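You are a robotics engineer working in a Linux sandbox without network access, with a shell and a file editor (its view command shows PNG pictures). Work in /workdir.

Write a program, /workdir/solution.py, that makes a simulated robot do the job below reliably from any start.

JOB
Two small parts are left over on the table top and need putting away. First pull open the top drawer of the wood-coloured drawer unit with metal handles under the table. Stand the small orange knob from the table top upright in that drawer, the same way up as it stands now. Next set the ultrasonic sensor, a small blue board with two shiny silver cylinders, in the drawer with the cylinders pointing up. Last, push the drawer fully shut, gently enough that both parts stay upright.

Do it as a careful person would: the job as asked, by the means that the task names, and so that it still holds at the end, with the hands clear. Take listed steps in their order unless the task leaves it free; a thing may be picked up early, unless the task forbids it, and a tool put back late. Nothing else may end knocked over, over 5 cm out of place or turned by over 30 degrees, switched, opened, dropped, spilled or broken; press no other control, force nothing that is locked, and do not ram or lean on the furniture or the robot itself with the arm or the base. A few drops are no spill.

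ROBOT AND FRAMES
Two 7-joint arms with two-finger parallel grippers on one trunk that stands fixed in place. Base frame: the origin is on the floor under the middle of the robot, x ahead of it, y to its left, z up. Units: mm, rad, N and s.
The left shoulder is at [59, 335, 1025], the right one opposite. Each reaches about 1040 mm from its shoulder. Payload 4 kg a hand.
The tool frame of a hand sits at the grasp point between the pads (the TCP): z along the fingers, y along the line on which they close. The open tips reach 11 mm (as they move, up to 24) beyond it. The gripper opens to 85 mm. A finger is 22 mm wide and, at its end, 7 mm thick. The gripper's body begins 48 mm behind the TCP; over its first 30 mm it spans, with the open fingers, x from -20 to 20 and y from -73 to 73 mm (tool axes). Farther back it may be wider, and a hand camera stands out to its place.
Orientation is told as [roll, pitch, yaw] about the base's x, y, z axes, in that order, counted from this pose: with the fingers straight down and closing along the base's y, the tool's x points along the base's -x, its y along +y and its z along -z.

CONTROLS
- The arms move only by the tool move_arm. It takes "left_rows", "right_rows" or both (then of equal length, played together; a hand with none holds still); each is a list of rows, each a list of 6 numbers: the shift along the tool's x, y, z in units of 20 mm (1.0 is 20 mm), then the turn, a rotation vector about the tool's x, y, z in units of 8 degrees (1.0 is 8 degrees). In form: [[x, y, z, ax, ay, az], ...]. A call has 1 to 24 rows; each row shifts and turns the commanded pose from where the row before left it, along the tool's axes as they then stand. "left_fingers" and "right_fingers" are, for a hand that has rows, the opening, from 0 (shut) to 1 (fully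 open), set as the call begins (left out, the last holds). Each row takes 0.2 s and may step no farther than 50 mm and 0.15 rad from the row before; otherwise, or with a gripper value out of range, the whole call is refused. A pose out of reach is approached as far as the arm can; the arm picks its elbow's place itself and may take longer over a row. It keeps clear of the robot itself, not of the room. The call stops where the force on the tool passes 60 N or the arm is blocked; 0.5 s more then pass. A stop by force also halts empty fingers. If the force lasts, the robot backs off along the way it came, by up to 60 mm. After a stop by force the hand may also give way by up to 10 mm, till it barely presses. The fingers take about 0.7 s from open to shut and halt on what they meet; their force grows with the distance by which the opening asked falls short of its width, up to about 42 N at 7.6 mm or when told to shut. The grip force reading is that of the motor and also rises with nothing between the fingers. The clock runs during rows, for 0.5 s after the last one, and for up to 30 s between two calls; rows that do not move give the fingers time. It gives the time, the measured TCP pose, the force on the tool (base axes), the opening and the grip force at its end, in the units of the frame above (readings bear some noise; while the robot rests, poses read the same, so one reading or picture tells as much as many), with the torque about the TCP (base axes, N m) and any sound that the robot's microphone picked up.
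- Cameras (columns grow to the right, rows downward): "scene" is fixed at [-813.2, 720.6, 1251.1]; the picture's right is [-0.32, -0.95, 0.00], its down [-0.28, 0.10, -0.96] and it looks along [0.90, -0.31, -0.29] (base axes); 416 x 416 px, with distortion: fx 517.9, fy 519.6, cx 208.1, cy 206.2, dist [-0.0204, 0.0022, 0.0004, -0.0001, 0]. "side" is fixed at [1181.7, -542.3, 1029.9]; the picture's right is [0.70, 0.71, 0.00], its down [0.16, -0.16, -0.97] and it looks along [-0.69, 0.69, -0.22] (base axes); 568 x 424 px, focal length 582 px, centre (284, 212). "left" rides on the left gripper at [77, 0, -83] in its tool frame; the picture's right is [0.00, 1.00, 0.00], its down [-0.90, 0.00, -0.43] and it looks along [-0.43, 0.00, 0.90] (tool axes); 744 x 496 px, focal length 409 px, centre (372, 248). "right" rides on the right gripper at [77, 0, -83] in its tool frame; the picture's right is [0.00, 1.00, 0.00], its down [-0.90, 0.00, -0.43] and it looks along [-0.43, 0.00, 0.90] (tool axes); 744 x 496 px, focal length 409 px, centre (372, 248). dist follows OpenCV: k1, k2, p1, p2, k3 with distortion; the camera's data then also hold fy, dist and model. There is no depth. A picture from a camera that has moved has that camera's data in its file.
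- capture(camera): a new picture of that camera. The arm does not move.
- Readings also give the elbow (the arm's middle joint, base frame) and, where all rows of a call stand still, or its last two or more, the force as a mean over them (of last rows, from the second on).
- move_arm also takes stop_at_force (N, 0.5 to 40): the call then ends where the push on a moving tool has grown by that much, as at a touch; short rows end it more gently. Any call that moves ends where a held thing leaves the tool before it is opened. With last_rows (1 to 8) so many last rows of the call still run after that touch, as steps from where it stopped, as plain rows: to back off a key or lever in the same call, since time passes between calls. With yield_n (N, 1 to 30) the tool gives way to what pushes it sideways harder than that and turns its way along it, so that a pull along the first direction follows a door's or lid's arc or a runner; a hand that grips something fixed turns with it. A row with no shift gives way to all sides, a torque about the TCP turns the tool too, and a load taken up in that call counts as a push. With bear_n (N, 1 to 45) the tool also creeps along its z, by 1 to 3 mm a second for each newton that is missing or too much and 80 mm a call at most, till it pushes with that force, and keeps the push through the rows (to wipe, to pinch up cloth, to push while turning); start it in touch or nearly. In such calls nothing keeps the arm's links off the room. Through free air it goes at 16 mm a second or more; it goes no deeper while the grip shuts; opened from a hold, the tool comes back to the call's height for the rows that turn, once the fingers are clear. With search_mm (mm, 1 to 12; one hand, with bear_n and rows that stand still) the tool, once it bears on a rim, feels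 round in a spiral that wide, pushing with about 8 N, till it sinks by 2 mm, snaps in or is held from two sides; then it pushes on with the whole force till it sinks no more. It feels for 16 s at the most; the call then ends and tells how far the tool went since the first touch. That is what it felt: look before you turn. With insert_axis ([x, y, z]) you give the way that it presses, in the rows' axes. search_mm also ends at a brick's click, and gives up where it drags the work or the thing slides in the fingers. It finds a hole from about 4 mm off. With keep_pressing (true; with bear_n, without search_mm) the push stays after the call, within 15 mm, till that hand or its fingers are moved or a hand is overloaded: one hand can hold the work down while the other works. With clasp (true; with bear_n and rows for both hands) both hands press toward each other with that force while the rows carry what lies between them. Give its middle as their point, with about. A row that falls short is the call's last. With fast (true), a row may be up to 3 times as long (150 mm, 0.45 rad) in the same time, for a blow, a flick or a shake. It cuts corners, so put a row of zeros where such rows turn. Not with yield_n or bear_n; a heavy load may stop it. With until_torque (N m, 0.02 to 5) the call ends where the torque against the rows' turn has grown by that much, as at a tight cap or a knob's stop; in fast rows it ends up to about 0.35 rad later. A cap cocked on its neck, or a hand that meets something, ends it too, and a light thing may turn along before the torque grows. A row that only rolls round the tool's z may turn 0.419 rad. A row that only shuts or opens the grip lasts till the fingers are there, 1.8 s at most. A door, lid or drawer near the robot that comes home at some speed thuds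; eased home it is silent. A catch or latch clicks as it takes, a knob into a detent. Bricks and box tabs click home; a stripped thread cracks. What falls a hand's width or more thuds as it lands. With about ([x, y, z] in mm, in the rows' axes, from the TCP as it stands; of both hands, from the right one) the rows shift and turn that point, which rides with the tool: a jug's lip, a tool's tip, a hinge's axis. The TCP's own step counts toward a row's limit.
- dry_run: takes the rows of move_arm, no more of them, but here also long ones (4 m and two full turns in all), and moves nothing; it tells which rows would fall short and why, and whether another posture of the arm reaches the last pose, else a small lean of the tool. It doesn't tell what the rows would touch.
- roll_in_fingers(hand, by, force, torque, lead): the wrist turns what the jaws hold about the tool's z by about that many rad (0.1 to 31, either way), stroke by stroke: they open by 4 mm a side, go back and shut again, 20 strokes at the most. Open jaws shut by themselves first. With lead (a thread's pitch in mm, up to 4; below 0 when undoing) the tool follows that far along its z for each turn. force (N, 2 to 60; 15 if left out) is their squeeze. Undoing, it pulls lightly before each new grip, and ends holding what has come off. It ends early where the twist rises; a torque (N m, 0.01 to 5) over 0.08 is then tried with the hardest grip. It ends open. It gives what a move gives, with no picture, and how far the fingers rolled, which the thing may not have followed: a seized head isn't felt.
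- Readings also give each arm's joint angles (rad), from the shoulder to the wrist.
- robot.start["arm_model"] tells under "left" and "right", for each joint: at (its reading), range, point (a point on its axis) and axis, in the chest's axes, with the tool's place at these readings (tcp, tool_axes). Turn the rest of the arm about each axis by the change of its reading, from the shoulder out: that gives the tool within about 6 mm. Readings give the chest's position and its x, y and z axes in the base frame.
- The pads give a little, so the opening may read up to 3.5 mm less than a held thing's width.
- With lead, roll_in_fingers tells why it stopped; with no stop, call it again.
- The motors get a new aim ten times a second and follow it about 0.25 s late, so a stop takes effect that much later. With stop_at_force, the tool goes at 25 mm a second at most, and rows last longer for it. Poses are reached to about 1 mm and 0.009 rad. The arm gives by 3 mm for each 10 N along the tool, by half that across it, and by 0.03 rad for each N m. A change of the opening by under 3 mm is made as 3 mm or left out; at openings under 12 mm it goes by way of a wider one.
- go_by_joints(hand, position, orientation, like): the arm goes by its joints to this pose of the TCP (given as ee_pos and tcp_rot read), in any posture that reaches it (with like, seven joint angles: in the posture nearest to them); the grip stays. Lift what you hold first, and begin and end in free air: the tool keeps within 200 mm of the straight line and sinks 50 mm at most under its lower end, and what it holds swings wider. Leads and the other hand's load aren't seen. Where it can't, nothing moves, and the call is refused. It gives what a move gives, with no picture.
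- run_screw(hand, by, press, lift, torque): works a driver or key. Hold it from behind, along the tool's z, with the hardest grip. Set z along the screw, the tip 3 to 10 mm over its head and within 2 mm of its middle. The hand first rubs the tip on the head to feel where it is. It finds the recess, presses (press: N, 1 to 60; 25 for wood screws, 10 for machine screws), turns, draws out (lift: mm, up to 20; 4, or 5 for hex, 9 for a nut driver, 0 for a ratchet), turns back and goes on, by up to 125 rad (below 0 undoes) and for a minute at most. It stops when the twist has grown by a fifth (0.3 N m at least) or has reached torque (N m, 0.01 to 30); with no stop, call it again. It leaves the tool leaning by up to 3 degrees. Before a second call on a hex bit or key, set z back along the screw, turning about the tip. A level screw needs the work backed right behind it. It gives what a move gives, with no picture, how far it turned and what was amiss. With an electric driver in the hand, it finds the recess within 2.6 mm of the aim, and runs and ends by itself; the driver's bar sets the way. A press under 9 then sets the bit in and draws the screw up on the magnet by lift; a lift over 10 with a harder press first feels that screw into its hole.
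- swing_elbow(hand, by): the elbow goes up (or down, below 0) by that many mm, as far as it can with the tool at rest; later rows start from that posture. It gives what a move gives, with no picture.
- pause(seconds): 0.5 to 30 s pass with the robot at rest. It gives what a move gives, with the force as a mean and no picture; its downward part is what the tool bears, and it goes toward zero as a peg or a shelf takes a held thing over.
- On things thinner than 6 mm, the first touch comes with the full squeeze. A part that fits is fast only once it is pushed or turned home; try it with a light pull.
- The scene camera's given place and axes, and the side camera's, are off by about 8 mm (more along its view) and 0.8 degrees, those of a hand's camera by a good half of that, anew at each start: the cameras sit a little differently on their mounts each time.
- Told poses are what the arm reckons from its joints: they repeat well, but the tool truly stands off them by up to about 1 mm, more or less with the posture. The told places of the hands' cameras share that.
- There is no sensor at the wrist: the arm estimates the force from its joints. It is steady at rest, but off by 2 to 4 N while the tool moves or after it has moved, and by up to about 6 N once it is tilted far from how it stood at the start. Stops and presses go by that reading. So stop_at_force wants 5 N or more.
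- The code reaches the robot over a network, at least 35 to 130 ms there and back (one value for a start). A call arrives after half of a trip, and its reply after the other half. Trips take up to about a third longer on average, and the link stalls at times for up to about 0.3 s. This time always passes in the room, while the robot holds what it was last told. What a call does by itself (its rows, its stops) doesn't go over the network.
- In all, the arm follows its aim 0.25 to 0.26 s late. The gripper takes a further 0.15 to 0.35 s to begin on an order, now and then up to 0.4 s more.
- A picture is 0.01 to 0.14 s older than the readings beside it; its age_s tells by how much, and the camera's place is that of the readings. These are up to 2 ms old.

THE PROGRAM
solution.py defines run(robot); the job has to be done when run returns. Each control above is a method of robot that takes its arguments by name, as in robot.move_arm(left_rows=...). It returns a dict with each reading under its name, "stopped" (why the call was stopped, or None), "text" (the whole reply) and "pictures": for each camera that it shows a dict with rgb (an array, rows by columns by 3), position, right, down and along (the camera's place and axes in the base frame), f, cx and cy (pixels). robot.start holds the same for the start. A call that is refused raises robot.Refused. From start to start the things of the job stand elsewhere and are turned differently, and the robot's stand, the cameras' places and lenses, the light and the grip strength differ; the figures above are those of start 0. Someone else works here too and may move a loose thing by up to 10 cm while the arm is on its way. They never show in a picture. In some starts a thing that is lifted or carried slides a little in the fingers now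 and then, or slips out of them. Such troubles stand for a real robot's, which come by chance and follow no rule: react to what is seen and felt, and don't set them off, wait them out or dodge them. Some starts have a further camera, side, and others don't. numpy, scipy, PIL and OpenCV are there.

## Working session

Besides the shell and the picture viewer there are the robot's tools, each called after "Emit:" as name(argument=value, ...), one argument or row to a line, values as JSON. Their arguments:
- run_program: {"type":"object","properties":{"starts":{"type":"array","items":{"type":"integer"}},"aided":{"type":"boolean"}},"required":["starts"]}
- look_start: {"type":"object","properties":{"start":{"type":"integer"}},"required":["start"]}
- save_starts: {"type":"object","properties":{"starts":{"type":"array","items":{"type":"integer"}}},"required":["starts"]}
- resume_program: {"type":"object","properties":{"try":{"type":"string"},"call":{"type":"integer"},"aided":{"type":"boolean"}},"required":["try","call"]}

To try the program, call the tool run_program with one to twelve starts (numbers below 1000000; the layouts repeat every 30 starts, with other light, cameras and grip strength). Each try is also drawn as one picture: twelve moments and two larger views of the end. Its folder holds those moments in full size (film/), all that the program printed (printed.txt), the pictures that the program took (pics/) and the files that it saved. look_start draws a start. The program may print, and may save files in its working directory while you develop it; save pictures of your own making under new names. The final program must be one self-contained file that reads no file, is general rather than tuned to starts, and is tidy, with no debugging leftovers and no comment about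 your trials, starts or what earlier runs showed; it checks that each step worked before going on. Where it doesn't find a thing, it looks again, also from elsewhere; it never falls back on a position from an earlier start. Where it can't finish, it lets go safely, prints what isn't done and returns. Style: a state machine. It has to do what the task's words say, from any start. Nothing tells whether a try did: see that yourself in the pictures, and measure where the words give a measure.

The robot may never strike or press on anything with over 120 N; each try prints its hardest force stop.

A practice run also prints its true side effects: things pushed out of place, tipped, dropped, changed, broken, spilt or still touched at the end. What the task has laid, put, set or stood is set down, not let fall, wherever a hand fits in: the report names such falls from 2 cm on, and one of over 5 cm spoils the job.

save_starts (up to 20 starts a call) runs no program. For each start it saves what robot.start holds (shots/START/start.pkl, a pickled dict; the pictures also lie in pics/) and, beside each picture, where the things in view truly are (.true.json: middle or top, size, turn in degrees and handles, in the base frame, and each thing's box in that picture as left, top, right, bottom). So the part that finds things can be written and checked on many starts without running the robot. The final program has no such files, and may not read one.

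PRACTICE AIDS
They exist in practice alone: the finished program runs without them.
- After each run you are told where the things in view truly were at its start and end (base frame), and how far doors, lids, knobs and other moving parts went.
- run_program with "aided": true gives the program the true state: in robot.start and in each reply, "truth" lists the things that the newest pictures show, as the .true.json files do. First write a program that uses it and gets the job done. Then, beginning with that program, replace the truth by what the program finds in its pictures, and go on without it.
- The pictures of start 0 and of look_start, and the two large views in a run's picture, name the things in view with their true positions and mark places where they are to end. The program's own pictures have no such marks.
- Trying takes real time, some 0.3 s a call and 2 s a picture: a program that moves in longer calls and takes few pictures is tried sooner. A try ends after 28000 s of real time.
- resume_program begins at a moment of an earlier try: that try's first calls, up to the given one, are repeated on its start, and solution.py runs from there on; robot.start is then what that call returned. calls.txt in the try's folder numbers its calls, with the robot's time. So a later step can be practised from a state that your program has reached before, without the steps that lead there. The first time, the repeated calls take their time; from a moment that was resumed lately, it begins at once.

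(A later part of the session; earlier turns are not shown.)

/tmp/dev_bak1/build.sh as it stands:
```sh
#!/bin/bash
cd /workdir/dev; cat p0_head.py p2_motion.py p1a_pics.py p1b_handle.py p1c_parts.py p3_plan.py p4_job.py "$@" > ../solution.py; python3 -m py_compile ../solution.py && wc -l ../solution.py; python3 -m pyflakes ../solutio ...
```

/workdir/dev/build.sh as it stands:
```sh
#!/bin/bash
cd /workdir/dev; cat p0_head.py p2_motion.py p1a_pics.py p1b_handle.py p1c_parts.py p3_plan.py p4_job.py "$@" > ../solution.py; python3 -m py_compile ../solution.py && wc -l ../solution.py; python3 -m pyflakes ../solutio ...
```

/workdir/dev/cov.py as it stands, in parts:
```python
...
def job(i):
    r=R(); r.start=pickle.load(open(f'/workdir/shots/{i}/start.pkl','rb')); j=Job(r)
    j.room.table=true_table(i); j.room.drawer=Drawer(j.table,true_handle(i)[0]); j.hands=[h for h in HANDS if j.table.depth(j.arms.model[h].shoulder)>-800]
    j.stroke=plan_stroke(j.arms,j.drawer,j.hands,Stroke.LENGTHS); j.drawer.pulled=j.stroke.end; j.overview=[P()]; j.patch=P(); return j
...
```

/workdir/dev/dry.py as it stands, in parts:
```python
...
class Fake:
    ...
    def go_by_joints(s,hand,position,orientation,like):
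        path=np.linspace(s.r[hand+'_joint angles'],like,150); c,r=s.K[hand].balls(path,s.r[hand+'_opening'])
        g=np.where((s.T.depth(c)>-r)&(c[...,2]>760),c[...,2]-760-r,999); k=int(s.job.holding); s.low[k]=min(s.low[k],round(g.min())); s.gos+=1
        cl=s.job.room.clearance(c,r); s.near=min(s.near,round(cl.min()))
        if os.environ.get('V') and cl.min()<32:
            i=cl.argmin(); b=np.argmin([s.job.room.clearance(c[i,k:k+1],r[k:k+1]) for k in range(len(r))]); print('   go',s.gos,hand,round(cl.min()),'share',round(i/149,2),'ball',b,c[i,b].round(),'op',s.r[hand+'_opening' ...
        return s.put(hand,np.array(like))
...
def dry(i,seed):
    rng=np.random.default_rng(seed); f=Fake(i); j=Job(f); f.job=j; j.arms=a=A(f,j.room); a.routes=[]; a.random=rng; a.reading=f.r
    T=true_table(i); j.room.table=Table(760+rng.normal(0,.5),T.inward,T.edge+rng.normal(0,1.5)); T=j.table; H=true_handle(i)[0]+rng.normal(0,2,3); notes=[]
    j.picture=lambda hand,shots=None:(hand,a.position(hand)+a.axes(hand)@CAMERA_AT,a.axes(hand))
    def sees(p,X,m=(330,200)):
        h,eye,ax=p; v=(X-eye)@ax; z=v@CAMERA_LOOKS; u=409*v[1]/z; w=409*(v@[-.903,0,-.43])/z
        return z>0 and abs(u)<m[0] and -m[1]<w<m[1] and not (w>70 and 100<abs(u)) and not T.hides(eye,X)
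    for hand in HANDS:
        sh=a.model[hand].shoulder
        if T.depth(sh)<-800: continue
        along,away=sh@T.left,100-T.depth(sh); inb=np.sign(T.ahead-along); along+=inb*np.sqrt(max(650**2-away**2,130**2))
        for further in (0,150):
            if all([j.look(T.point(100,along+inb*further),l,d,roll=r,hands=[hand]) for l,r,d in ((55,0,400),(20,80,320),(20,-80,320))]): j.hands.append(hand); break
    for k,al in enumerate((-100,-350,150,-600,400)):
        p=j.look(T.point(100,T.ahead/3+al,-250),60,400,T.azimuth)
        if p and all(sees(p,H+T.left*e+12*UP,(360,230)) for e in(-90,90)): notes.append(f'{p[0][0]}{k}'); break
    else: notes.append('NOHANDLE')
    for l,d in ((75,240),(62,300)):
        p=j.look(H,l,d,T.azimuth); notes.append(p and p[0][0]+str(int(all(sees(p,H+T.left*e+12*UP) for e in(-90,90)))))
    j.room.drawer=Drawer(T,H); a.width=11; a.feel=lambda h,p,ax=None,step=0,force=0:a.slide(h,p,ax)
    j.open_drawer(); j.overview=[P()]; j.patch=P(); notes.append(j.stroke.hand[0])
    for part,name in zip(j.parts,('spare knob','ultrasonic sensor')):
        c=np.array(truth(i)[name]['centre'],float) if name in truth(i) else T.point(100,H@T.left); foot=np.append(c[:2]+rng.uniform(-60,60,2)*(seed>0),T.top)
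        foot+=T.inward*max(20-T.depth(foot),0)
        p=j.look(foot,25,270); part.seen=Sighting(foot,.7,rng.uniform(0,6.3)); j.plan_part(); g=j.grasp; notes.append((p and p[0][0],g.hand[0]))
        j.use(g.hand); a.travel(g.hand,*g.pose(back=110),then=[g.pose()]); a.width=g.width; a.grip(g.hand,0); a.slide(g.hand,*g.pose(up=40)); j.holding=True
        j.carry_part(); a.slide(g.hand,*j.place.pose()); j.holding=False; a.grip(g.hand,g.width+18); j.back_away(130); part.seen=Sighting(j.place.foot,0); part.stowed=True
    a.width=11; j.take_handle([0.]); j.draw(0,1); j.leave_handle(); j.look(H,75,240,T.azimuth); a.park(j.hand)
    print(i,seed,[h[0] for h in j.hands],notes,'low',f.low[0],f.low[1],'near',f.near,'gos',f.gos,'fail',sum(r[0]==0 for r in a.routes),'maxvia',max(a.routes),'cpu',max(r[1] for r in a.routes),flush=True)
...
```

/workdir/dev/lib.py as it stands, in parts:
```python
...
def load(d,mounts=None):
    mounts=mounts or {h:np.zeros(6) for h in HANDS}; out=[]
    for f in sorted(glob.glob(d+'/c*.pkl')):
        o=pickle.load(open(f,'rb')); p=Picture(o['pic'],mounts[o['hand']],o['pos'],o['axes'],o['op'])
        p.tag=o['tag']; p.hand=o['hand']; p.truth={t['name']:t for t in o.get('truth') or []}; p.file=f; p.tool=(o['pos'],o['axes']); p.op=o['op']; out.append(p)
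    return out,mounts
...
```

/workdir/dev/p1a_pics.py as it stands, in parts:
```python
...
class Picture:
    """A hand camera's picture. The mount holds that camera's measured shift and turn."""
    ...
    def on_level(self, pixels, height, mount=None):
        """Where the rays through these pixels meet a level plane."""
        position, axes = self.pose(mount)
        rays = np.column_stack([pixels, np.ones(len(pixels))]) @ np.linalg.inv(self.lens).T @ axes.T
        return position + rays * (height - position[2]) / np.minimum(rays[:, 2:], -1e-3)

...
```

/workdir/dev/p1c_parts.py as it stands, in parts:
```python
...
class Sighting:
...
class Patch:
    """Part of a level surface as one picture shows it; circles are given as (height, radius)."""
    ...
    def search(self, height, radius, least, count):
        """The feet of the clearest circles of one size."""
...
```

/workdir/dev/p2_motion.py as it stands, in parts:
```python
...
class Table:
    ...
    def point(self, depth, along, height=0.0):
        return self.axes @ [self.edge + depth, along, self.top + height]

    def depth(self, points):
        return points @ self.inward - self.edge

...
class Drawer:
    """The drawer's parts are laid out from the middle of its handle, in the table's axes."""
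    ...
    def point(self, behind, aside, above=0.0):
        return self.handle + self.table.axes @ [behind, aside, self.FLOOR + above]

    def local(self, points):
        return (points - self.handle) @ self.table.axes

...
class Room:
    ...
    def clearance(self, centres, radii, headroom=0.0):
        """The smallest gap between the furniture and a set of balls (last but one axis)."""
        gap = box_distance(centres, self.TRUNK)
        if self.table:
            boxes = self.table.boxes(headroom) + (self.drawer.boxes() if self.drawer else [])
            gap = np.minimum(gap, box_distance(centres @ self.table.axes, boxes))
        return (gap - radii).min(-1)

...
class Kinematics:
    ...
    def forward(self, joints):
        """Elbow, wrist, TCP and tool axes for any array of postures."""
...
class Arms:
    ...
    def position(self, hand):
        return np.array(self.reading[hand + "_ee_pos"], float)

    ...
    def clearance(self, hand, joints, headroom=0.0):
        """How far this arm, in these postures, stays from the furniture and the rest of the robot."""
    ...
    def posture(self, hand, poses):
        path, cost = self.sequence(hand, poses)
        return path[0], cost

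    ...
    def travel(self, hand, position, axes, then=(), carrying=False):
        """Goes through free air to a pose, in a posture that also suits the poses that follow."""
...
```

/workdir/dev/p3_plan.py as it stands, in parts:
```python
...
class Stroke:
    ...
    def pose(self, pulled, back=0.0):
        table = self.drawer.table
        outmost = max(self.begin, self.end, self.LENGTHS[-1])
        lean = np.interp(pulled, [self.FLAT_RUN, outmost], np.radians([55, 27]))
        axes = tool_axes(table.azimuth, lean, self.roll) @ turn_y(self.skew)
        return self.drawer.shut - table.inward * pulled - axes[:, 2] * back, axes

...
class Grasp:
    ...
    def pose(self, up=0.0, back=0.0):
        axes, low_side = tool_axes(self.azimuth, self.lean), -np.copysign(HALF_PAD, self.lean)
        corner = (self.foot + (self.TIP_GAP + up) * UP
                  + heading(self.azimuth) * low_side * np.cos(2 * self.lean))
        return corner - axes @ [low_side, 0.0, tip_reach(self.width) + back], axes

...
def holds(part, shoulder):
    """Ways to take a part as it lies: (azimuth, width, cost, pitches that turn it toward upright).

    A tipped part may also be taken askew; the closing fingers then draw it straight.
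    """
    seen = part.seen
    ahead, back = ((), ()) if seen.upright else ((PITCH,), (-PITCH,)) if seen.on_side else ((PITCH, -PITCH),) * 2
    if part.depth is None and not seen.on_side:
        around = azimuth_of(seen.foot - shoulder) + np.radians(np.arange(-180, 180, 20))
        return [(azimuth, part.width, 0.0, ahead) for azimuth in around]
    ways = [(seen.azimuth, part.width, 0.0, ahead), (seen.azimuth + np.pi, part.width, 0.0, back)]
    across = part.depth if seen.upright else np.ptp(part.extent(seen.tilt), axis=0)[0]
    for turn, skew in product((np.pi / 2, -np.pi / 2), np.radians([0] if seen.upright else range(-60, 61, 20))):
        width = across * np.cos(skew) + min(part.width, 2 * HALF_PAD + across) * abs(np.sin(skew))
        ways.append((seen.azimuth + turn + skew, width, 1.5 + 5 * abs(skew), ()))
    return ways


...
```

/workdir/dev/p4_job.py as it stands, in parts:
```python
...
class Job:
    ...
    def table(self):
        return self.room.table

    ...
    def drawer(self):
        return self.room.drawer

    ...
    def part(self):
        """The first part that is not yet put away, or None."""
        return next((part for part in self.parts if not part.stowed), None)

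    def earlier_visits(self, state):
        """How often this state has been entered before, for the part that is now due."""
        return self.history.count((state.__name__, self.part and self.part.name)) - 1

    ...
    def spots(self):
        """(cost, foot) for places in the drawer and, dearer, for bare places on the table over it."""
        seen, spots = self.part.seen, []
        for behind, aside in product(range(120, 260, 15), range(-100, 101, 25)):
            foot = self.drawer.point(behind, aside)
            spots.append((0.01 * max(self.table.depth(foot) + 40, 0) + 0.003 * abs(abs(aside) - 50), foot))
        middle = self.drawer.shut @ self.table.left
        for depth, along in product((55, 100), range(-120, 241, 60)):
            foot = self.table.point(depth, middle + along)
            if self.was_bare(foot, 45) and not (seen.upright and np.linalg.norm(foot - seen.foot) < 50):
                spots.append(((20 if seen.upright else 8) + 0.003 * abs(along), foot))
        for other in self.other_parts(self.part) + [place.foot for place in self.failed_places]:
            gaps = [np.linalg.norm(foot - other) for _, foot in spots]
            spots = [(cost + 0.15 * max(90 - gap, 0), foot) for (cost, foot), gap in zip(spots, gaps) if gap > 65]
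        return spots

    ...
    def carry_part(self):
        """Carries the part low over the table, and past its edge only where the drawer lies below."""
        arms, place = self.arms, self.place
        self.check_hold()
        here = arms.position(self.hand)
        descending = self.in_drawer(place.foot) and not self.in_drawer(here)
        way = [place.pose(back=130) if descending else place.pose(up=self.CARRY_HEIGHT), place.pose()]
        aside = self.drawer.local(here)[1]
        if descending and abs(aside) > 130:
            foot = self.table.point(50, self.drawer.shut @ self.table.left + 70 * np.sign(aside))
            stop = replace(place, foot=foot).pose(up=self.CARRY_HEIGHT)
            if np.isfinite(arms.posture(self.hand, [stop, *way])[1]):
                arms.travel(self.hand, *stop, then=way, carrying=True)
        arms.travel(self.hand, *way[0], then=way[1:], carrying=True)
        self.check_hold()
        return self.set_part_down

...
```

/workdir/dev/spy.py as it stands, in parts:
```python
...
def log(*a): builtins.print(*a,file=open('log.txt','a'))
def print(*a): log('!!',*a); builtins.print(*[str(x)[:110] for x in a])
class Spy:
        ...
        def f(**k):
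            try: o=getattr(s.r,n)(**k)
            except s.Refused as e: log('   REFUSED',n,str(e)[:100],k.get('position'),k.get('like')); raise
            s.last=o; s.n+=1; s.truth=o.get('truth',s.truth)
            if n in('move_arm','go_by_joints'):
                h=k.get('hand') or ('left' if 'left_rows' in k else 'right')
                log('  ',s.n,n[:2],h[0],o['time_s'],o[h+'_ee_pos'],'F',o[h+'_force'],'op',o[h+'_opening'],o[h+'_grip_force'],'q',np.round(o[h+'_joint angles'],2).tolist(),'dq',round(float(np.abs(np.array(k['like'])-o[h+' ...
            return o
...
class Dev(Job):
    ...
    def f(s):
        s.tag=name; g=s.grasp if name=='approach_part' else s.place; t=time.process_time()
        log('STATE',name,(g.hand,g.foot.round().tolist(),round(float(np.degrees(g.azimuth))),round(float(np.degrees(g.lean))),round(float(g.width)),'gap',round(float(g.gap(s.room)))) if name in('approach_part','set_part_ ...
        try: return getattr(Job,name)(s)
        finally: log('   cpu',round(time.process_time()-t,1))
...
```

```bash
cd /workdir/dev && cat > res.py <<'E'
SRC='/workdir/runs/SRC_RUN'; UPTO=UPTO_CALL
import glob,re
def run(robot):
    n=int(SRC.split('start')[-1]); st=pickle.load(open(f'/workdir/shots/{n%30}/start.pkl','rb'))
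    r=Spy(robot); r.start=dict(robot.start); r.start.setdefault('arm_model',st['arm_model'])
    j=Dev(r); L=open(SRC+'/log.txt').read(); L=L[:re.search(rf'\n\s+{UPTO} (go|mo) (\w)',L).end()]
    P=[pickle.load(open(f,'rb')) for f in sorted(glob.glob(SRC+'/c*.pkl'))]
    j.hand='left' if L[-1]=='l' else 'right'
    for p in P: j.mounts[p['hand']][:]=p['mount']
    j.room.table=Table(*P[-1]['table']); j.hands=sorted({p['hand'] for p in P if p['tag']=='measure_table'})
    for p in P:
        if p['tag']=='measure_table':
            pic=Picture(p['pic'],j.mounts[p['hand']],p['pos'],p['axes'],p['op']); j.overview.append(Patch(pic,pic.on_level(np.array([[372.,248.]]),j.table.top)[0],1))
    shut=np.array([float(x) for x in re.findall(r'STATE open_drawer \(.*?array\(\[(.*?)\]',L)[-1].split(',')])
    at=np.array([float(x) for x in re.findall(r'mo \w \S+ \[(.*?)\]',L[:L.index('STATE find_part')])[-2].split(',')])
    j.room.drawer=Drawer(j.table,shut,(shut-at)@j.table.inward); j.opened=True
    if 'spot sensor' in L:
        j.parts[0].stowed=True; j.parts[0].seen=Sighting(np.array([float(x) for x in re.findall(r'spot knob .*? \(\[(.*?)\]',L)[-1].split(',')]),1)
    j.part.left_at=j.arms.position(j.hand); j.holding=True; log('resumed',j.drawer.pulled,j.part.name)
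    state=j.recover
    try:
        while state:
            j.history.append((state.__name__, j.part and j.part.name))
            if j.earlier_visits(state) >= j.VISITS: state = j.give_up
            try: state = state()
            except (Trouble, robot.Refused) as trouble: print(f"{state.__name__}: {trouble}"); state = j.recover
    except Exception: log(traceback.format_exc()); raise
E
cat > mkres.sh <<'E'
#!/bin/bash
cd /workdir/dev; sed "s/SRC_RUN/$1/; s/UPTO_CALL/$2/" res.py > res0.py; ./build.sh spy.py res0.py
E
chmod +x mkres.sh; ./mkres.sh 023_start155 65; sed -n 63,68p ../runs/023_start155/calls.txt; grep -E "^\s+6[3-6] " ../runs/023_start155/log.txt | cut -c1-80
```

```text
1641 ../solution.py
63 180.6 s go_by_joints
64 182.1 s go_by_joints
65 183.6 s go_by_joints
66 184.9 s move_arm
67 186.5 s move_arm
68 190.4 s go_by_joints
   63 go l 180.6 [490.7, -68.1, 673.1] F [-0.5, -1.6, -1.9] op 20.0 28.7 q [0.8,
   64 go l 182.1 [499.6, -22.9, 810.1] F [0.2, -0.5, -0.6] op 20.0 28.5 q [0.79,
   65 go l 183.6 [553.9, 9.4, 815.5] F [1.1, 0.3, -0.1] op 0.0 21.9 q [0.66, 0.7
   66 mo l 184.9 [550.8, 5.5, 815.3] F [1.3, -1.2, -0.8] op 0.0 20.9 q [0.67, 0.
```

Emit:
resume_program(
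  try="023_start155",
  call=65,
)

```text
start 155: the program ran to its end; ended at 371 s after 60 calls; force stops 0; side effects: spare knob tipped; picture: runs/027_start155/film.png
truly, at the start (base frame, mm): top pedestal drawer middle [903.0, -70.0, 503.0], slid to 0.0 (shut 0.0, open 455.0); spare knob middle [817.0, 77.0, 767.0], turned -175.0 degrees; ultrasonic sensor middle [674.0, -36.0, 768.0], turned 46.0 degrees; sponge middle [660.0, -360.0, 776.0]; pliers middle [718.0, -217.0, 768.0], turned -20.0 degrees; kitchen scale tare button middle [754.0, -405.0, 779.0], slid to -0.0 (shut 0.0, open 2.0); kitchen scale middle [840.0, -350.0, 769.0], turned -90.0 degrees; wire offcut middle [888.0, 218.0, 775.0], turned -104.0 degrees; steel parts dish middle [900.0, 215.0, 781.0], turned -90.0 degrees
truly, at the end (base frame, mm): top pedestal drawer middle [625.0, -70.0, 503.0], slid to 277.5 (shut 0.0, open 455.0); spare knob middle [474.0, 75.0, 498.0], turned -104.0 degrees; top pedestal drawer inside top [686.0, -70.0, 490.0], turned -90.0 degrees; ultrasonic sensor middle [674.0, -36.0, 768.0], turned 46.0 degrees
truly, parts that move: top pedestal drawer slides from 0 (shut) to 455 (open) mm: 0 at the start, 0 to 277.5 on the way, 277.5 at the end; kitchen scale tare button slides from 0 (shut) to 2 (open) mm: -0 at the start, -0 to -0 on the way, -0 at the end; speed dial turns from -120 (shut) to 120 (open) degrees: -120 at the start, -120 to -120 on the way, -120 at the end; servo dial turns from -120 (shut) to 120 (open) degrees: -120 at the start, -120 to -120 on the way, -120 at the end; middle pedestal drawer slides from 0 (shut) to 455 (open) mm: 0 at the start, 0 to 0 on the way, 0 at the end; fan rotor turns from 0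 (shut) to 360 (open) degrees: 0 at the start, 0 to 0 on the way, 0 at the end; fume fan switch turns from 11 (shut) to -11 (open) degrees: 11 at the start, 11 to 11 on the way, 11 at the end; solder wire turns from 0 (shut) to 70 (open) degrees: 0 at the start, 0 to 0 on the way, 0 at the end
plan_part: no hand can take the knob where it is seen
The knob is nowhere to be seen.
Not done: putting the knob away, putting the sensor away, shutting the drawer.
```

```bash
cd /workdir && grep -v -E "^\s+[0-9]+ (go|mo)" runs/027_start155/log.txt | cut -c1-150 | head -60; ls runs/027_start155/pics | head -30
```

```text
resumed 280.70334420941896 knob
STATE recover 
   cpu 0.0
STATE find_part 
   pic 0
   spot knob [623.  52. 761.] None
   pic 1
   spot knob [732. -69. 761.] None
   pic 2
   spot knob [ 493. -160.  490.] None
   pic 3
   spot knob [493.  20. 490.] ([472.6, 77.9, 489.6], 0.47, 0, 'down', 180)
   pic 4
   spot knob [473.  78. 490.] ([474.6, 74.9, 489.6], 0.5, 0, 'down', 180)
   cpu 13.6
STATE plan_part 
   cpu 0.5
!! plan_part: no hand can take the knob where it is seen
STATE recover 
   cpu 0.0
STATE find_part 
   pic 5
   spot knob [475.  75. 490.] None
   pic 6
   spot knob [ 493. -160.  490.] None
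   pic 7
   spot knob [493.  20. 490.] None
   pic 8
   spot knob [ 603. -160.  490.] None
   pic 9
   spot knob [603.  20. 490.] None
   pic 10
   spot knob [732. -69. 761.] None
   pic 11
   spot knob [731. 231. 761.] None
   pic 12
   spot knob [ 733. -319.  761.] None
   pic 13
   spot knob [729. 531. 761.] None
   pic 14
   spot knob [ 493. -160.  490.] None
   pic 15
   spot knob [493.  20. 490.] None
   pic 16
   spot knob [ 603. -160.  490.] None
   pic 17
   spot knob [603.  20. 490.] None
   pic 18
   spot knob [732. -69. 761.] None
   pic 19
   spot knob [731. 231. 761.] None
   pic 20
   spot knob [ 733. -319.  761.] None
   pic 21
   spot knob [729. 531. 761.] None
!! The knob is nowhere to be seen.
   cpu 72.0
STATE give_up 
STATE finish 
!! Not done: putting the knob away, putting the sensor away, shutting the drawer.
092_left.json
092_left.png
095_left.json
095_left.png
100_right.json
100_right.png
102_right.json
102_right.png
105_right.json
105_right.png
107_right.json
107_right.png
109_right.json
109_right.png
111_right.json
111_right.png
115_right.json
115_right.png
118_right.json
118_right.png
122_right.json
122_right.png
126_left.json
126_left.png
129_right.json
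129_right.png
133_left.json
133_left.png
137_left.json
137_left.png
```

```bash
cd /workdir && for d in runs/015* runs/016* runs/020*; do grep -h -E "^(DROP|TRUE|GIVEUP|NOMOVE)" $d/log.txt | awk -v d=${d:5} '/^DROP/{printf "\n%s %s", d, $0; n=0; next} /^TRUE/{ if(n==0) {s=$0; sub(/ yaw.*/,"",s); printf " -> %s", s}; n++; next} {printf " %s", substr($0,1,90)}'; done | sed 's/  */ /g; s/\. / /g; s/TRUE [a-z]* //; s/DROP //'; echo; cat dev/cov.py | head -40
```

```text
 -> [353 -64 251.] tilt 0
015_start42 knob [173 -86 211.] -> [244 95 -18.] tilt 180
015_start42 sensor [141 -18 310.] -> [161 -69 -12.] tilt 101
015_start42 sensor [162 -67 153.] -> [164 -52 -18.] tilt 0
015_start42 sensor [164 28 226.] -> [152 -11 -18.] tilt 180
015_start43 knob [179 57 218.] -> [224 152 -16.] tilt 90 GIVEUP [('spare knob', array([224., 152., -16.]), 90), ('ultrasonic sensor', array([332., 
015_start43 sensor [179 62 281.] -> [183 62 -18.] tilt 0
015_start43 sensor [190 54 41.] -> [193 54 -18.] tilt 0
015_start43 sensor [190 54 42.] -> [184 55 -18.] tilt 0
015_start44 knob [171 -67 242.] -> [177 -64 -14.] tilt 0
015_start44 knob [148 5 187.] -> [109 -47 -14.] tilt 0
015_start44 knob [195 21 170.] -> [123 -81 -12.] tilt 90 GIVEUP [('spare knob', array([209., 51., -14.]), 0), ('ultrasonic sensor', array([155., 
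015_start47 knob [144 -43 284.] -> [154 -49 -15.] tilt 0
015_start47 knob [160 -14 200.] -> [136 -4 -13.] tilt 90
015_start47 sensor [181 20 240.] -> [133 40 -15.] tilt 180
015_start49 knob [161 49 174.] GIVEUP [('spare knob', array([379., 153., -15.]), 90), ('ultrasonic sensor', array([416., 
015_start49 sensor [147 -70 160.] -> [ 117 -125 -11.] tilt 101
016_start32 knob [159 138 138.] -> [153 134 -16.] tilt 0
016_start32 knob [162 118 97.] -> [ 85 91 -14.] tilt 90
016_start32 sensor [176 137 170.] GIVEUP [('spare knob', array([211., 51., -16.]), 0), ('ultrasonic sensor', array([151., 1
016_start34 knob [130 145 194.] -> [121 87 -15.] tilt 180
016_start34 sensor [ 96 62 138.] -> [ 88 65 -15.] tilt 0 NOMOVE
016_start39 knob [152 -29 118.] -> [115 13 -17.] tilt 180
016_start39 sensor [ 98 -46 209.] -> [107 -41 -17.] tilt 0
016_start39 sensor [ 133 -125 187.] -> [ 93 -140 -17.] tilt 0
016_start41 knob [ 96 -0 172.] -> [ 97 12 -14.] tilt 90
016_start41 sensor [145 133 183.] -> [129 122 -16.] tilt 0
016_start41 sensor [ 93 69 150.] -> [ 88 63 -16.] tilt 0
016_start46 knob [145 86 122.] -> [151 82 -17.] tilt 0
016_start46 knob [ 134 -136 170.] GIVEUP [('spare knob', array([ 113., -151., -17.]), 0), ('ultrasonic sensor', array([413.
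016_start46 sensor [ 133 -135 222.] -> [ 167 -143 -17.] tilt 180 GIVEUP [('spare knob', array([ 113., -151., -17.]), 0), ('ultrasonic sensor', array([138.
020_start32 knob [118 51 290.] -> [ 95 10 -16.] tilt 180
020_start32 sensor [160 -10 245.] -> [216 -47 -10.] tilt 101 -> TRUE knob [162 29 -17.] tilt 0
020_start46 knob [168 142 273.] -> [138 153 -15.] tilt 90
020_start46 sensor [184 123 226.] GIVEUP [('spare knob', array([211., 50., -17.]), 0), ('ultrasonic sensor', array([ 82., 1
020_start50 knob [167 -31 224.] -> [130 27 -17.] tilt 0
020_start50 sensor [118 133 258.] GIVEUP [('spare knob', array([194., 50., -17.]), 0), ('ultrasonic sensor', array([ 91., 1
020_start53 knob [135 74 205.] -> [115 56 -12.] tilt 90
020_start53 sensor [108 -83 288.] -> [111 -81 -14.] tilt 0
020_start53 sensor [178 127 213.] -> [163 118 -14.] tilt 0
020_start53 sensor [133 99 43.] -> [129 102 -14.] tilt 0 -> TRUE knob [128 -27 -16.] tilt 180
020_start55 knob [147 78 43.] -> [145 71 -16.] tilt 0
020_start55 knob [152 87 232.] -> [132 103 -16.] tilt 0
020_start55 knob [164 2 232.] -> [144 4 -16.] tilt 0
020_start55 sensor [150 40 232.] -> [131 58 -16.] tilt 0
020_start55 sensor [143 129 230.] -> [180 124 -16.] tilt 180
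020_start55 sensor [ 124 -130 227.] -> [ 87 -92 -16.] tilt 0
020_start57 knob [136 -6 122.] -> [143 -12 -16.] tilt 0
020_start57 knob [155 -28 242.] -> [145 -30 -16.] tilt 0
020_start57 knob [ 128 -139 237.] -> [ 113 -103 -14.] tilt 90
020_start57 sensor [176 15 216.] -> [234 -51 -16.] tilt 180
import sys
from lib import *
exec(open('p3_plan.py').read()); exec(open('p4_job.py').read())
class R:
    class Refused(Exception): pass
class P:
    def clutter(s,p): return 0.0
def job(i):
    r=R(); r.start=pickle.load(open(f'/workdir/shots/{i}/start.pkl','rb')); j=Job(r)
    j.room.table=true_table(i); j.room.drawer=Drawer(j.table,true_handle(i)[0]); j.hands=[h for h in HANDS if j.table.depth(j.arms.model[h].shoulder)>-800]
    j.stroke=plan_stroke(j.arms,j.drawer,j.hands,Stroke.LENGTHS); j.drawer.pulled=j.stroke.end; j.overview=[P()]; j.patch=P(); return j
def sample(j,rng):
    k=rng.integers(2); part=j.parts[k]
    if k: j.parts[0].stowed=True; j.parts[0].seen=Sighting(j.drawer.point(195,50*rng.choice([-1,1])),1.)
    else: j.parts[0].stowed=False
    j.parts[1].seen=None
    lie=rng.choice(['on its side','upside down'],p=[.75,.25] if k==0 else [.5,.5]); az=rng.uniform(0,2*np.pi)
    sd=70 if (k==0 and lie=='on its side') else 45
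    b,a=rng.normal(170,sd),rng.normal(0,sd*1.5)
    hx,hy=((7.5,10) if lie=='on its side' else (10,10)) if k==0 else ((8,22.5) if lie=='on its side' else (10,22.5))
    d=az-j.table.azimuth; ex=abs(hx*np.cos(d))+abs(hy*np.sin(d)); ey=abs(hx*np.sin(d))+abs(hy*np.cos(d))
    if k==0: ex=min(ex,11.5);ey=min(ey,11.5)
    b=max(b,70+ex); a=np.clip(a,-163+ey,163-ey)
    part.seen=Sighting(j.drawer.point(b,a)+np.append(rng.normal(0,1.5,2),0),.5,az,np.pi if lie[0]=='u' else rng.choice(part.side_tilts)); return part,(round(b),round(a),round(np.degrees(wrap(d))))
if __name__=='__main__':
    n=0;ok=0;T=[]
    for i in range(int(sys.argv[1]),30,int(sys.argv[2])):
        j=job(i); rng=np.random.default_rng(i)
        for _ in range(int(sys.argv[3])):
            part,w=sample(j,rng)
            if part is j.parts[1] and np.linalg.norm(part.seen.foot-j.parts[0].seen.foot)<40: continue
            t=time.process_time(); m=plan_move(j.arms,part,j.patch,j.hands,j.spots(),[]); T.append(time.process_time()-t); n+=1; ok+=bool(m)
            if not m: print(i,j.stroke.end,part.name,round(float(np.degrees(part.seen.tilt))),w,round(T[-1],1),flush=True)
    print(ok,n,'cpu mean',np.mean(T).round(1),'max',np.max(T).round(1))
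```

```bash
cd /workdir/dev && export OMP_NUM_THREADS=1 && (python3 cov.py 0 2 8 > /tmp/c0.txt & python3 cov.py 1 2 8 > /tmp/c1.txt; wait); cat /tmp/c0.txt /tmp/c1.txt
```

```text
Still running in the background as job /tmp/bash_jobs.1000/1abcb59d7227 (pid 7852).
```

View /workdir/runs/027_start155/pics/102_right.png

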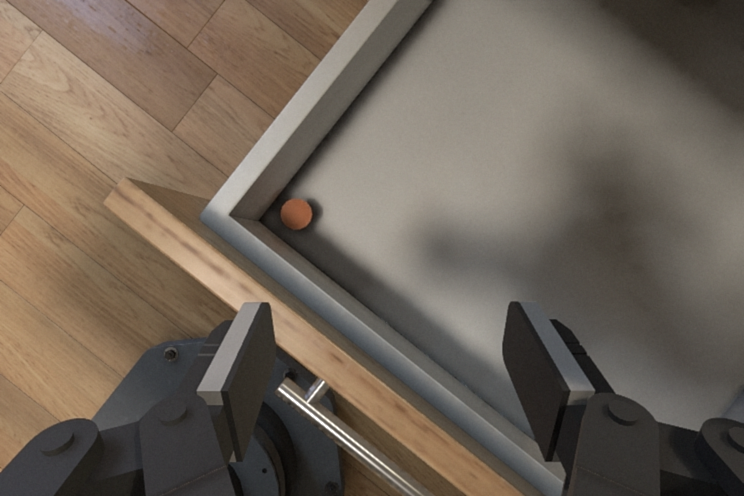

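```bash
cat /tmp/c0.txt /tmp/c1.txt
```

```text
2 340.0 sensor 125 (94, 121, -67) 0.4
18 340.0 sensor 180 (120, 136, 101) 0.5
26 340.0 knob 90 (80, -152, -162) 0.4
28 340.0 sensor 125 (186, 146, 64) 0.4
107 111 cpu mean 7.3 max 34.7
1 340.0 knob 90 (240, -152, 175) 0.4
7 340.0 knob 90 (82, -50, 140) 0.3
9 340.0 sensor 125 (86, 95, 157) 0.3
11 340.0 knob 90 (80, 152, -19) 0.3
13 340.0 knob 90 (79, 152, -174) 0.3
17 340.0 knob 180 (161, -152, -67) 0.5
17 340.0 knob 90 (210, 153, -3) 0.4
97 104 cpu mean 8.1 max 36.3
```

```bash
cd /workdir && for d in 022_start119 023_start150 023_start151 022_start114 022_start118 023_start165; do echo $d; awk '/STATE take_part/{p=1} /STATE check_parts|STATE find_part/{p=0} p' runs/$d/log.txt | grep -E " go |STATE set|op [0-9.]+ [2-4][0-9]" | sed -E 's/ F \[[^]]*\]//; s/ dq.*//; s/, / /g' | awk '/ go /||/STATE/{if(prev!="")print prev; prev=""; print; next}{prev=$0}' | cut -c1-130; done
```

```text
022_start119
   38 mo l 98.9 [502.1 782.5 831.1] op 20.0 30.7 q [-0.81 0.74 -0.0 1.63 -0.03 0.34 0.03]
   39 go l 103.7 [647.7 646.9 833.2] op 20.0 30.7 q [-0.26 0.79 0.37 1.83 0.82 -0.3 -0.78]
   40 go l 108.1 [608.4 475.1 831.0] op 20.0 30.3 q [0.29 0.86 1.03 1.87 1.69 -0.88 -1.6]
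   41 go l 111.5 [571.8 297.2 829.7] op 20.0 31.3 q [0.45 0.64 0.68 2.14 1.41 -0.55 -1.07]
   42 go l 116.7 [554.4 308.3 638.9] op 20.0 30.9 q [0.04 1.05 0.0 2.09 -0.0 -0.43 0.01]
STATE set_part_down ('left' [617.0 305.0 491.0] -3 25 20 'gap' 31)
   60 mo l 153.4 [731.4 478.5 827.8] op 43.2 29.6 q [-0.49 1.09 -0.24 0.87 -0.24 1.15 1.55]
   61 go l 157.5 [611.1 241.4 829.8] op 43.2 29.8 q [-0.11 0.68 -0.23 1.74 -0.12 0.44 0.99]
   62 go l 161.5 [484.6 370.3 637.3] op 43.2 28.9 q [-0.1 1.08 -0.0 2.31 0.0 -0.68 0.0]
STATE set_part_down ('left' [546.0 376.0 491.0] 5 25 43 'gap' 31)
023_start150
   38 mo l 102.1 [512.7 678.0 832.1] op 19.6 43.1 q [-0.65 0.64 0.02 1.86 -0.04 0.21 0.05]
   39 go l 107.8 [700.5 608.0 841.3] op 19.6 42.6 q [-0.1 0.86 0.52 1.79 0.83 -0.46 -0.68]
   40 go l 111.2 [608.5 404.8 832.3] op 19.6 42.6 q [0.42 0.84 1.03 1.92 1.68 -0.87 -1.56]
   41 go l 116.2 [603.7 173.0 833.3] op 19.6 43.0 q [0.5 0.69 0.45 2.15 0.82 -0.58 -0.66]
   42 go l 119.4 [556.4 246.2 636.4] op 19.6 43.6 q [0.16 1.06 0.0 2.06 0.0 -0.42 0.0]
STATE set_part_down ('left' [618.0 236.0 489.0] -10 25 20 'gap' 31)
   64 mo l 162.0 [512.9 536.8 828.9] op 42.0 41.5 q [-0.98 0.72 -0.44 1.8 -0.27 0.58 1.55]
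   65 go l 169.1 [542.8 242.3 863.2] op 42.0 41.0 q [-0.11 0.47 -0.25 2.1 -0.28 0.14 0.24]
   66 go l 172.8 [674.1 402.1 852.4] op 42.0 40.3 q [0.17 0.7 0.42 2.02 0.62 -0.39 -0.67]
   67 go l 177.4 [609.9 404.1 829.7] op 42.0 39.8 q [0.5 0.89 1.12 1.93 1.63 -0.88 -1.68]
   68 go l 182.4 [573.6 251.4 843.8] op 41.6 40.6 q [0.39 0.63 0.48 2.31 0.71 -0.66 -0.86]
   69 go l 185.7 [485.5 309.3 634.1] op 41.6 40.6 q [0.05 1.09 0.0 2.3 0.0 -0.69 0.0]
STATE set_part_down ('left' [547.0 306.0 489.0] -3 25 43 'gap' 31)
023_start151
   40 mo r 122.2 [834.2 -65.7 830.4] op 19.7 27.7 q [0.32 1.15 -0.02 0.69 0.02 0.86 -0.0]
   41 go r 127.2 [835.2 -122.0 834.2] op 19.7 27.7 q [0.39 1.0 0.11 1.21 0.46 0.28 -0.86]
   42 go r 131.9 [830.8 -114.5 850.3] op 19.7 28.2 q [0.67 1.04 0.72 1.45 1.06 -0.39 -1.51]
   43 go r 134.7 [664.1 -153.1 829.9] op 19.7 27.8 q [0.93 1.06 1.21 1.67 1.68 -0.95 -2.09]
   44 go r 140.5 [541.6 -149.3 838.0] op 19.7 28.0 q [0.6 0.64 0.53 2.3 0.87 -0.69 -0.99]
   45 go r 144.1 [510.0 -189.7 637.3] op 19.7 28.1 q [0.3 1.06 -0.0 2.17 0.0 -0.52 0.0]
STATE set_part_down ('right' [570.0 -171.0 490.0] 17 25 20 'gap' 31)
   63 mo r 183.0 [760.7 -146.5 826.9] op 42.1 24.8 q [0.01 1.16 -0.22 0.72 -0.24 1.18 1.41]
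   64 go r 188.2 [500.2 -153.3 836.3] op 42.1 25.3 q [-0.2 0.65 -0.49 1.92 -0.18 0.47 1.28]
   65 go r 191.7 [514.8 -298.6 635.3] op 42.1 25.8 q [-0.22 1.08 -0.19 2.16 0.19 -0.46 0.45]
STATE set_part_down ('right' [570.0 -271.0 490.0] 27 25 43 'gap' 31)
022_start114
   41 mo l 119.1 [765.5 210.2 830.8] op 20.2 26.1 q [0.16 0.89 -0.02 1.29 0.01 0.53 -0.0]
   42 go l 121.1 [715.2 -95.4 830.7] op 20.2 25.4 q [0.53 1.05 -0.01 0.93 -0.15 0.75 0.35]
   43 go l 123.7 [583.1 -266.2 844.7] op 20.2 25.7 q [0.82 0.99 -0.05 1.09 0.03 0.5 0.23]
   44 go l 125.3 [559.1 -175.9 636.5] op 20.2 25.8 q [0.8 1.22 0.01 1.3 -0.05 0.19 0.05]
STATE set_part_down ('left' [603.0 -220.0 489.0] -45 25 20 'gap' 31)
   63 mo r 165.6 [797.1 14.3 828.7] op 42.1 23.5 q [0.49 1.14 0.08 0.72 0.0 0.85 -0.18]
   64 go r 170.5 [823.0 62.0 832.7] op 42.1 23.5 q [0.69 1.11 0.38 1.22 0.76 -0.14 -1.15]
   65 go r 173.8 [801.2 20.9 840.3] op 42.1 23.4 q [0.76 1.09 0.71 1.33 1.26 -0.52 -1.66]
   66 go r 176.4 [714.4 -101.9 828.3] op 42.1 22.6 q [0.88 1.12 1.17 1.42 1.75 -0.98 -2.26]
   67 go r 182.0 [583.8 -105.9 809.5] op 42.1 23.6 q [0.72 0.75 0.5 2.12 0.72 -0.51 -1.11]
   68 go r 185.9 [560.5 -142.2 634.3] op 42.1 22.7 q [0.36 1.07 -0.0 1.96 -0.0 -0.33 0.0]
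STATE set_part_down ('right' [618.0 -120.0 489.0] 21 25 43 'gap' 31)
022_start118
   41 mo l 123.3 [738.6 177.4 830.3] op 20.1 25.3 q [0.35 0.87 0.11 1.34 0.18 0.54 -0.56]
   42 go l 126.2 [766.2 -96.1 830.3] op 20.1 25.7 q [0.52 1.18 -0.01 0.64 -0.06 0.89 0.14]
   43 go l 129.1 [611.9 -225.8 831.3] op 20.1 25.8 q [0.73 1.02 -0.07 1.02 -0.01 0.61 0.17]
   44 go l 131.2 [620.6 -82.2 633.6] op 20.1 25.9 q [0.63 1.2 0.0 1.36 -0.06 0.15 0.06]
STATE set_part_down ('left' [670.0 -120.0 486.0] -36 25 20 'gap' 31)
   64 mo r 174.0 [838.1 86.3 827.7] op 43.7 25.4 q [0.49 1.25 -0.02 0.56 0.04 0.72 -0.03]
   65 go r 178.8 [891.6 2.5 834.9] op 43.3 26.2 q [0.54 1.17 0.32 1.06 0.9 -0.1 -0.92]
   66 go r 181.2 [850.8 -27.3 833.5] op 43.3 25.1 q [0.62 1.13 0.64 1.24 1.21 -0.48 -1.36]
   67 go r 183.4 [765.1 -103.3 828.7] op 43.3 25.3 q [0.74 1.12 1.04 1.4 1.52 -0.9 -1.88]
   68 go r 188.5 [650.0 -220.4 817.2] op 43.3 25.4 q [0.36 0.78 0.47 2.04 0.96 -0.67 -0.73]
   69 go r 191.7 [614.2 -260.9 619.9] op 43.3 25.2 q [-0.13 1.18 -0.1 1.92 0.54 -0.53 0.09]
STATE set_part_down ('right' [685.0 -220.0 486.0] 30 35 43 'gap' 31)
023_start165
   40 mo r 122.0 [739.6 -202.6 829.3] op 20.0 20.9 q [0.19 0.84 0.0 1.4 0.0 0.46 -0.0]
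   41 go r 125.1 [556.3 -124.2 828.3] op 20.0 21.0 q [0.39 0.61 -0.02 1.9 0.13 0.27 0.06]
   42 go r 128.2 [509.5 -189.5 636.4] op 20.0 20.6 q [0.3 1.06 -0.0 2.16 0.0 -0.52 0.01]
STATE set_part_down ('right' [569.0 -171.0 489.0] 17 25 20 'gap' 31)
   60 mo r 162.2 [634.2 -317.7 828.1] op 43.5 20.2 q [-0.14 0.66 -0.15 1.83 -0.02 0.22 0.26]
   61 go r 165.0 [549.9 -254.8 829.2] op 43.5 20.6 q [0.0 0.55 -0.13 2.18 0.04 -0.09 0.3]
   62 go r 167.1 [514.0 -298.7 634.7] op 43.5 20.5 q [-0.22 1.09 -0.18 2.17 0.18 -0.48 0.45]
STATE set_part_down ('right' [569.0 -271.0 489.0] 27 25 43 'gap' 31)
```

```bash
cd /workdir/dev && python3 - <<'E'
s=open('p4_job.py').read()
s=s.replace('''                spots.append(((20 if seen.upright else 8) + 0.003 * abs(along), foot))''','''                spots.append((20 + 0.003 * abs(along), foot))''')
old=s[s.index("        aside = self.drawer.local(here)[1]\n"):s.index("        arms.travel(self.hand, *way[0], then=way[1:], carrying=True)")]
new='''        aside, goal_aside = self.drawer.local(np.array([here, place.foot]))[:, 1]
        if descending and abs(aside - goal_aside) > 80:
            foot = self.table.point(60, self.drawer.shut @ self.table.left + np.clip(goal_aside, -40, 40))
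            stop = replace(place, foot=foot).pose(up=self.CARRY_HEIGHT)
            if np.isfinite(arms.posture(self.hand, [stop])[1]):
                arms.travel(self.hand, *stop, carrying=True)
'''
s=s.replace(old,new)
open('p4_job.py','w').write(s)
s=open('p3_plan.py').read()
s=s.replace('''width, 1.5 + 5 * abs(skew), ()))''','''width, 1.5 + 3 * seen.upright + 5 * abs(skew), ()))''')
s=s.replace('''    A tipped part may also be taken askew; the closing fingers then draw it straight.
''','''    The sensor is held more surely by its ends than across. A tipped part may also be taken askew;
    the closing fingers then draw it straight.
''')
open('p3_plan.py','w').write(s)
s=open('dry.py').read()
s=s.replace("j.carry_part(); a.slide","f.tr=[]; j.carry_part(); notes.append((round(g.width),round(np.degrees(g.lean)),*[f'{x:.0f}' for x in np.sum(f.tr,0)])); a.slide")
s=s.replace("        cl=s.job.room.clearance(c,r);","""        if s.job.holding:
            t=s.K[hand].forward(path)[2]; dt=np.abs(path[-1]-path[0]).max()*3.5+0.7; hi=(s.T.depth(t)<25)&(t[:,2]>620); out=hi&(np.abs(s.job.drawer.local(t)[:,1])>110); s.tr.append((dt,dt*hi.mean(),dt*out.mean()))
        cl=s.job.room.clearance(c,r);""")
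open('dry.py','w').write(s)
E
export OMP_NUM_THREADS=1; (timeout 560 python3 dry.py 0 2 0 > /tmp/d0.txt & timeout 560 python3 dry.py 1 2 0 > /tmp/d1.txt; wait); cat /tmp/d0.txt /tmp/d1.txt | tr -d "',"
```

```text
0 0 [l] [l0 l1 l1 l (l l) (20 25 7 4 0) (l l) (43 25 10 4 0)] low 78 41 near 25 gos 29 fail 0 maxvia (2 1.6) cpu 1.6
2 0 [l r] [r0 r1 r1 r (r l) (20 25 4 4 0) (l r) (43 40 11 5 0)] low 76 41 near 25 gos 35 fail 0 maxvia (2 1.7) cpu 1.7
4 0 [l r] [r0 r1 r1 r (l l) (20 25 9 4 1) (l r) (43 30 10 5 0)] low 86 40 near 25 gos 34 fail 0 maxvia (2 1.7) cpu 1.7
6 0 [l r] [r0 r1 r1 r (r r) (20 25 8 5 1) (r r) (43 35 9 5 0)] low 76 41 near 25 gos 29 fail 0 maxvia (2 1.7) cpu 1.7
8 0 [l r] [r0 r1 r1 r (r l) (20 25 4 3 0) (l r) (43 25 8 5 1)] low 85 40 near 23 gos 35 fail 0 maxvia (3 2.4) cpu 2.4
10 0 [l r] [r0 r1 r1 r (r l) (20 30 7 4 0) (l r) (43 35 8 5 0)] low 74 41 near 25 gos 35 fail 0 maxvia (2 1.6) cpu 1.6
12 0 [l r] [r0 r1 r1 r (r r) (20 25 6 4 1) (r l) (43 25 7 5 0)] low 76 39 near 25 gos 34 fail 0 maxvia (2 1.5) cpu 1.5
14 0 [l r] [r0 r1 r1 r (r r) (20 25 5 4 0) (r r) (43 45 17 5 0)] low 77 40 near 25 gos 32 fail 0 maxvia (2 1.8) cpu 1.8
16 0 [l r] [r0 r1 r1 r (l l) (20 25 5 3 0) (r r) (43 40 10 7 0)] low 90 42 near 25 gos 31 fail 0 maxvia (2 1.5) cpu 1.5
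18 0 [l r] [r0 r1 r1 r (r r) (20 25 7 4 0) (r r) (43 25 8 6 0)] low 86 40 near 23 gos 30 fail 0 maxvia (2 1.6) cpu 1.6
20 0 [l r] [r0 r1 r1 r (l l) (20 30 7 4 0) (l r) (43 25 7 6 3)] low 82 41 near 25 gos 33 fail 0 maxvia (2 1.6) cpu 1.6
22 0 [l r] [r0 r1 r1 r (r r) (20 30 10 4 0) (r r) (43 25 7 5 0)] low 82 42 near 25 gos 30 fail 0 maxvia (2 1.6) cpu 1.6
24 0 [l r] [r0 r1 r1 r (l l) (20 25 5 3 0) (l r) (43 25 8 4 0)] low 82 40 near 25 gos 33 fail 0 maxvia (2 1.7) cpu 1.7
26 0 [l r] [r0 r1 r1 r (r l) (20 25 4 4 0) (r r) (43 30 9 6 0)] low 82 40 near 25 gos 32 fail 0 maxvia (2 1.7) cpu 1.7
28 0 [l r] [r0 r1 r1 r (l l) (20 25 5 4 1) (l r) (43 40 10 4 0)] low 80 40 near 25 gos 34 fail 0 maxvia (2 1.7) cpu 1.7
1 0 [l r] [r0 r1 r1 r (r r) (20 25 9 4 0) (r r) (43 25 9 6 0)] low 80 40 near 23 gos 31 fail 0 maxvia (2 1.6) cpu 1.6
3 0 [l r] [r0 r1 r1 r (r l) (20 25 4 3 0) (r r) (43 25 10 8 1)] low 82 41 near 25 gos 33 fail 0 maxvia (2 1.6) cpu 1.6
5 0 [l r] [r0 r1 r1 r (r l) (20 25 8 5 2) (l r) (43 25 7 6 0)] low 78 39 near 25 gos 36 fail 0 maxvia (3 1.7) cpu 1.7
7 0 [l r] [r1 r1 r1 r (l l) (20 25 7 3 0) (l r) (43 25 5 5 0)] low 78 41 near 25 gos 33 fail 0 maxvia (2 1.1) cpu 1.1
9 0 [l r] [r0 r1 r1 r (r r) (20 25 6 5 0) (r r) (43 30 10 4 0)] low 82 42 near 25 gos 32 fail 0 maxvia (2 1.6) cpu 1.6
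11 0 [l r] [r0 r1 r1 r (l l) (20 25 8 5 0) (l r) (43 45 18 5 0)] low 74 39 near 25 gos 36 fail 0 maxvia (2 1.8) cpu 1.8
13 0 [l r] [r0 r1 r1 r (r r) (20 25 6 4 0) (r r) (43 35 8 5 0)] low 79 40 near 25 gos 30 fail 0 maxvia (2 1.5) cpu 1.5
15 0 [l r] [r0 r1 r1 r (r r) (20 25 6 5 0) (r r) (43 25 8 8 0)] low 75 41 near 23 gos 29 fail 0 maxvia (2 1.5) cpu 1.5
17 0 [l r] [r0 r1 r1 r (l l) (20 25 4 3 0) (r r) (43 35 8 6 0)] low 91 40 near 25 gos 31 fail 0 maxvia (2 1.5) cpu 1.5
19 0 [l r] [r0 r1 r1 r (r l) (20 25 5 4 0) (r r) (43 30 9 7 2)] low 80 43 near 25 gos 34 fail 0 maxvia (3 2.2) cpu 2.2
21 0 [l r] [r0 r1 r1 l (l l) (20 25 6 4 0) (l r) (43 40 8 5 0)] low 74 43 near 25 gos 38 fail 0 maxvia (2 1.5) cpu 1.5
23 0 [l r] [r0 r1 r1 r (l l) (20 25 7 5 0) (l r) (43 30 8 4 0)] low 83 41 near 25 gos 34 fail 0 maxvia (2 1.6) cpu 1.6
25 0 [l r] [r0 r1 r1 r (r l) (20 25 4 3 0) (r r) (43 25 9 4 0)] low 82 36 near 25 gos 32 fail 0 maxvia (2 1.6) cpu 1.6
27 0 [l r] [r0 r1 r1 r (l l) (20 25 7 5 0) (r r) (43 35 8 5 2)] low 82 42 near 25 gos 32 fail 0 maxvia (2 1.7) cpu 1.7
29 0 [l] [l0 l1 l1 l (l l) (20 25 8 5 0) (l l) (43 25 8 6 0)] low 74 40 near 25 gos 27 fail 0 maxvia (2 1.6) cpu 1.6
```

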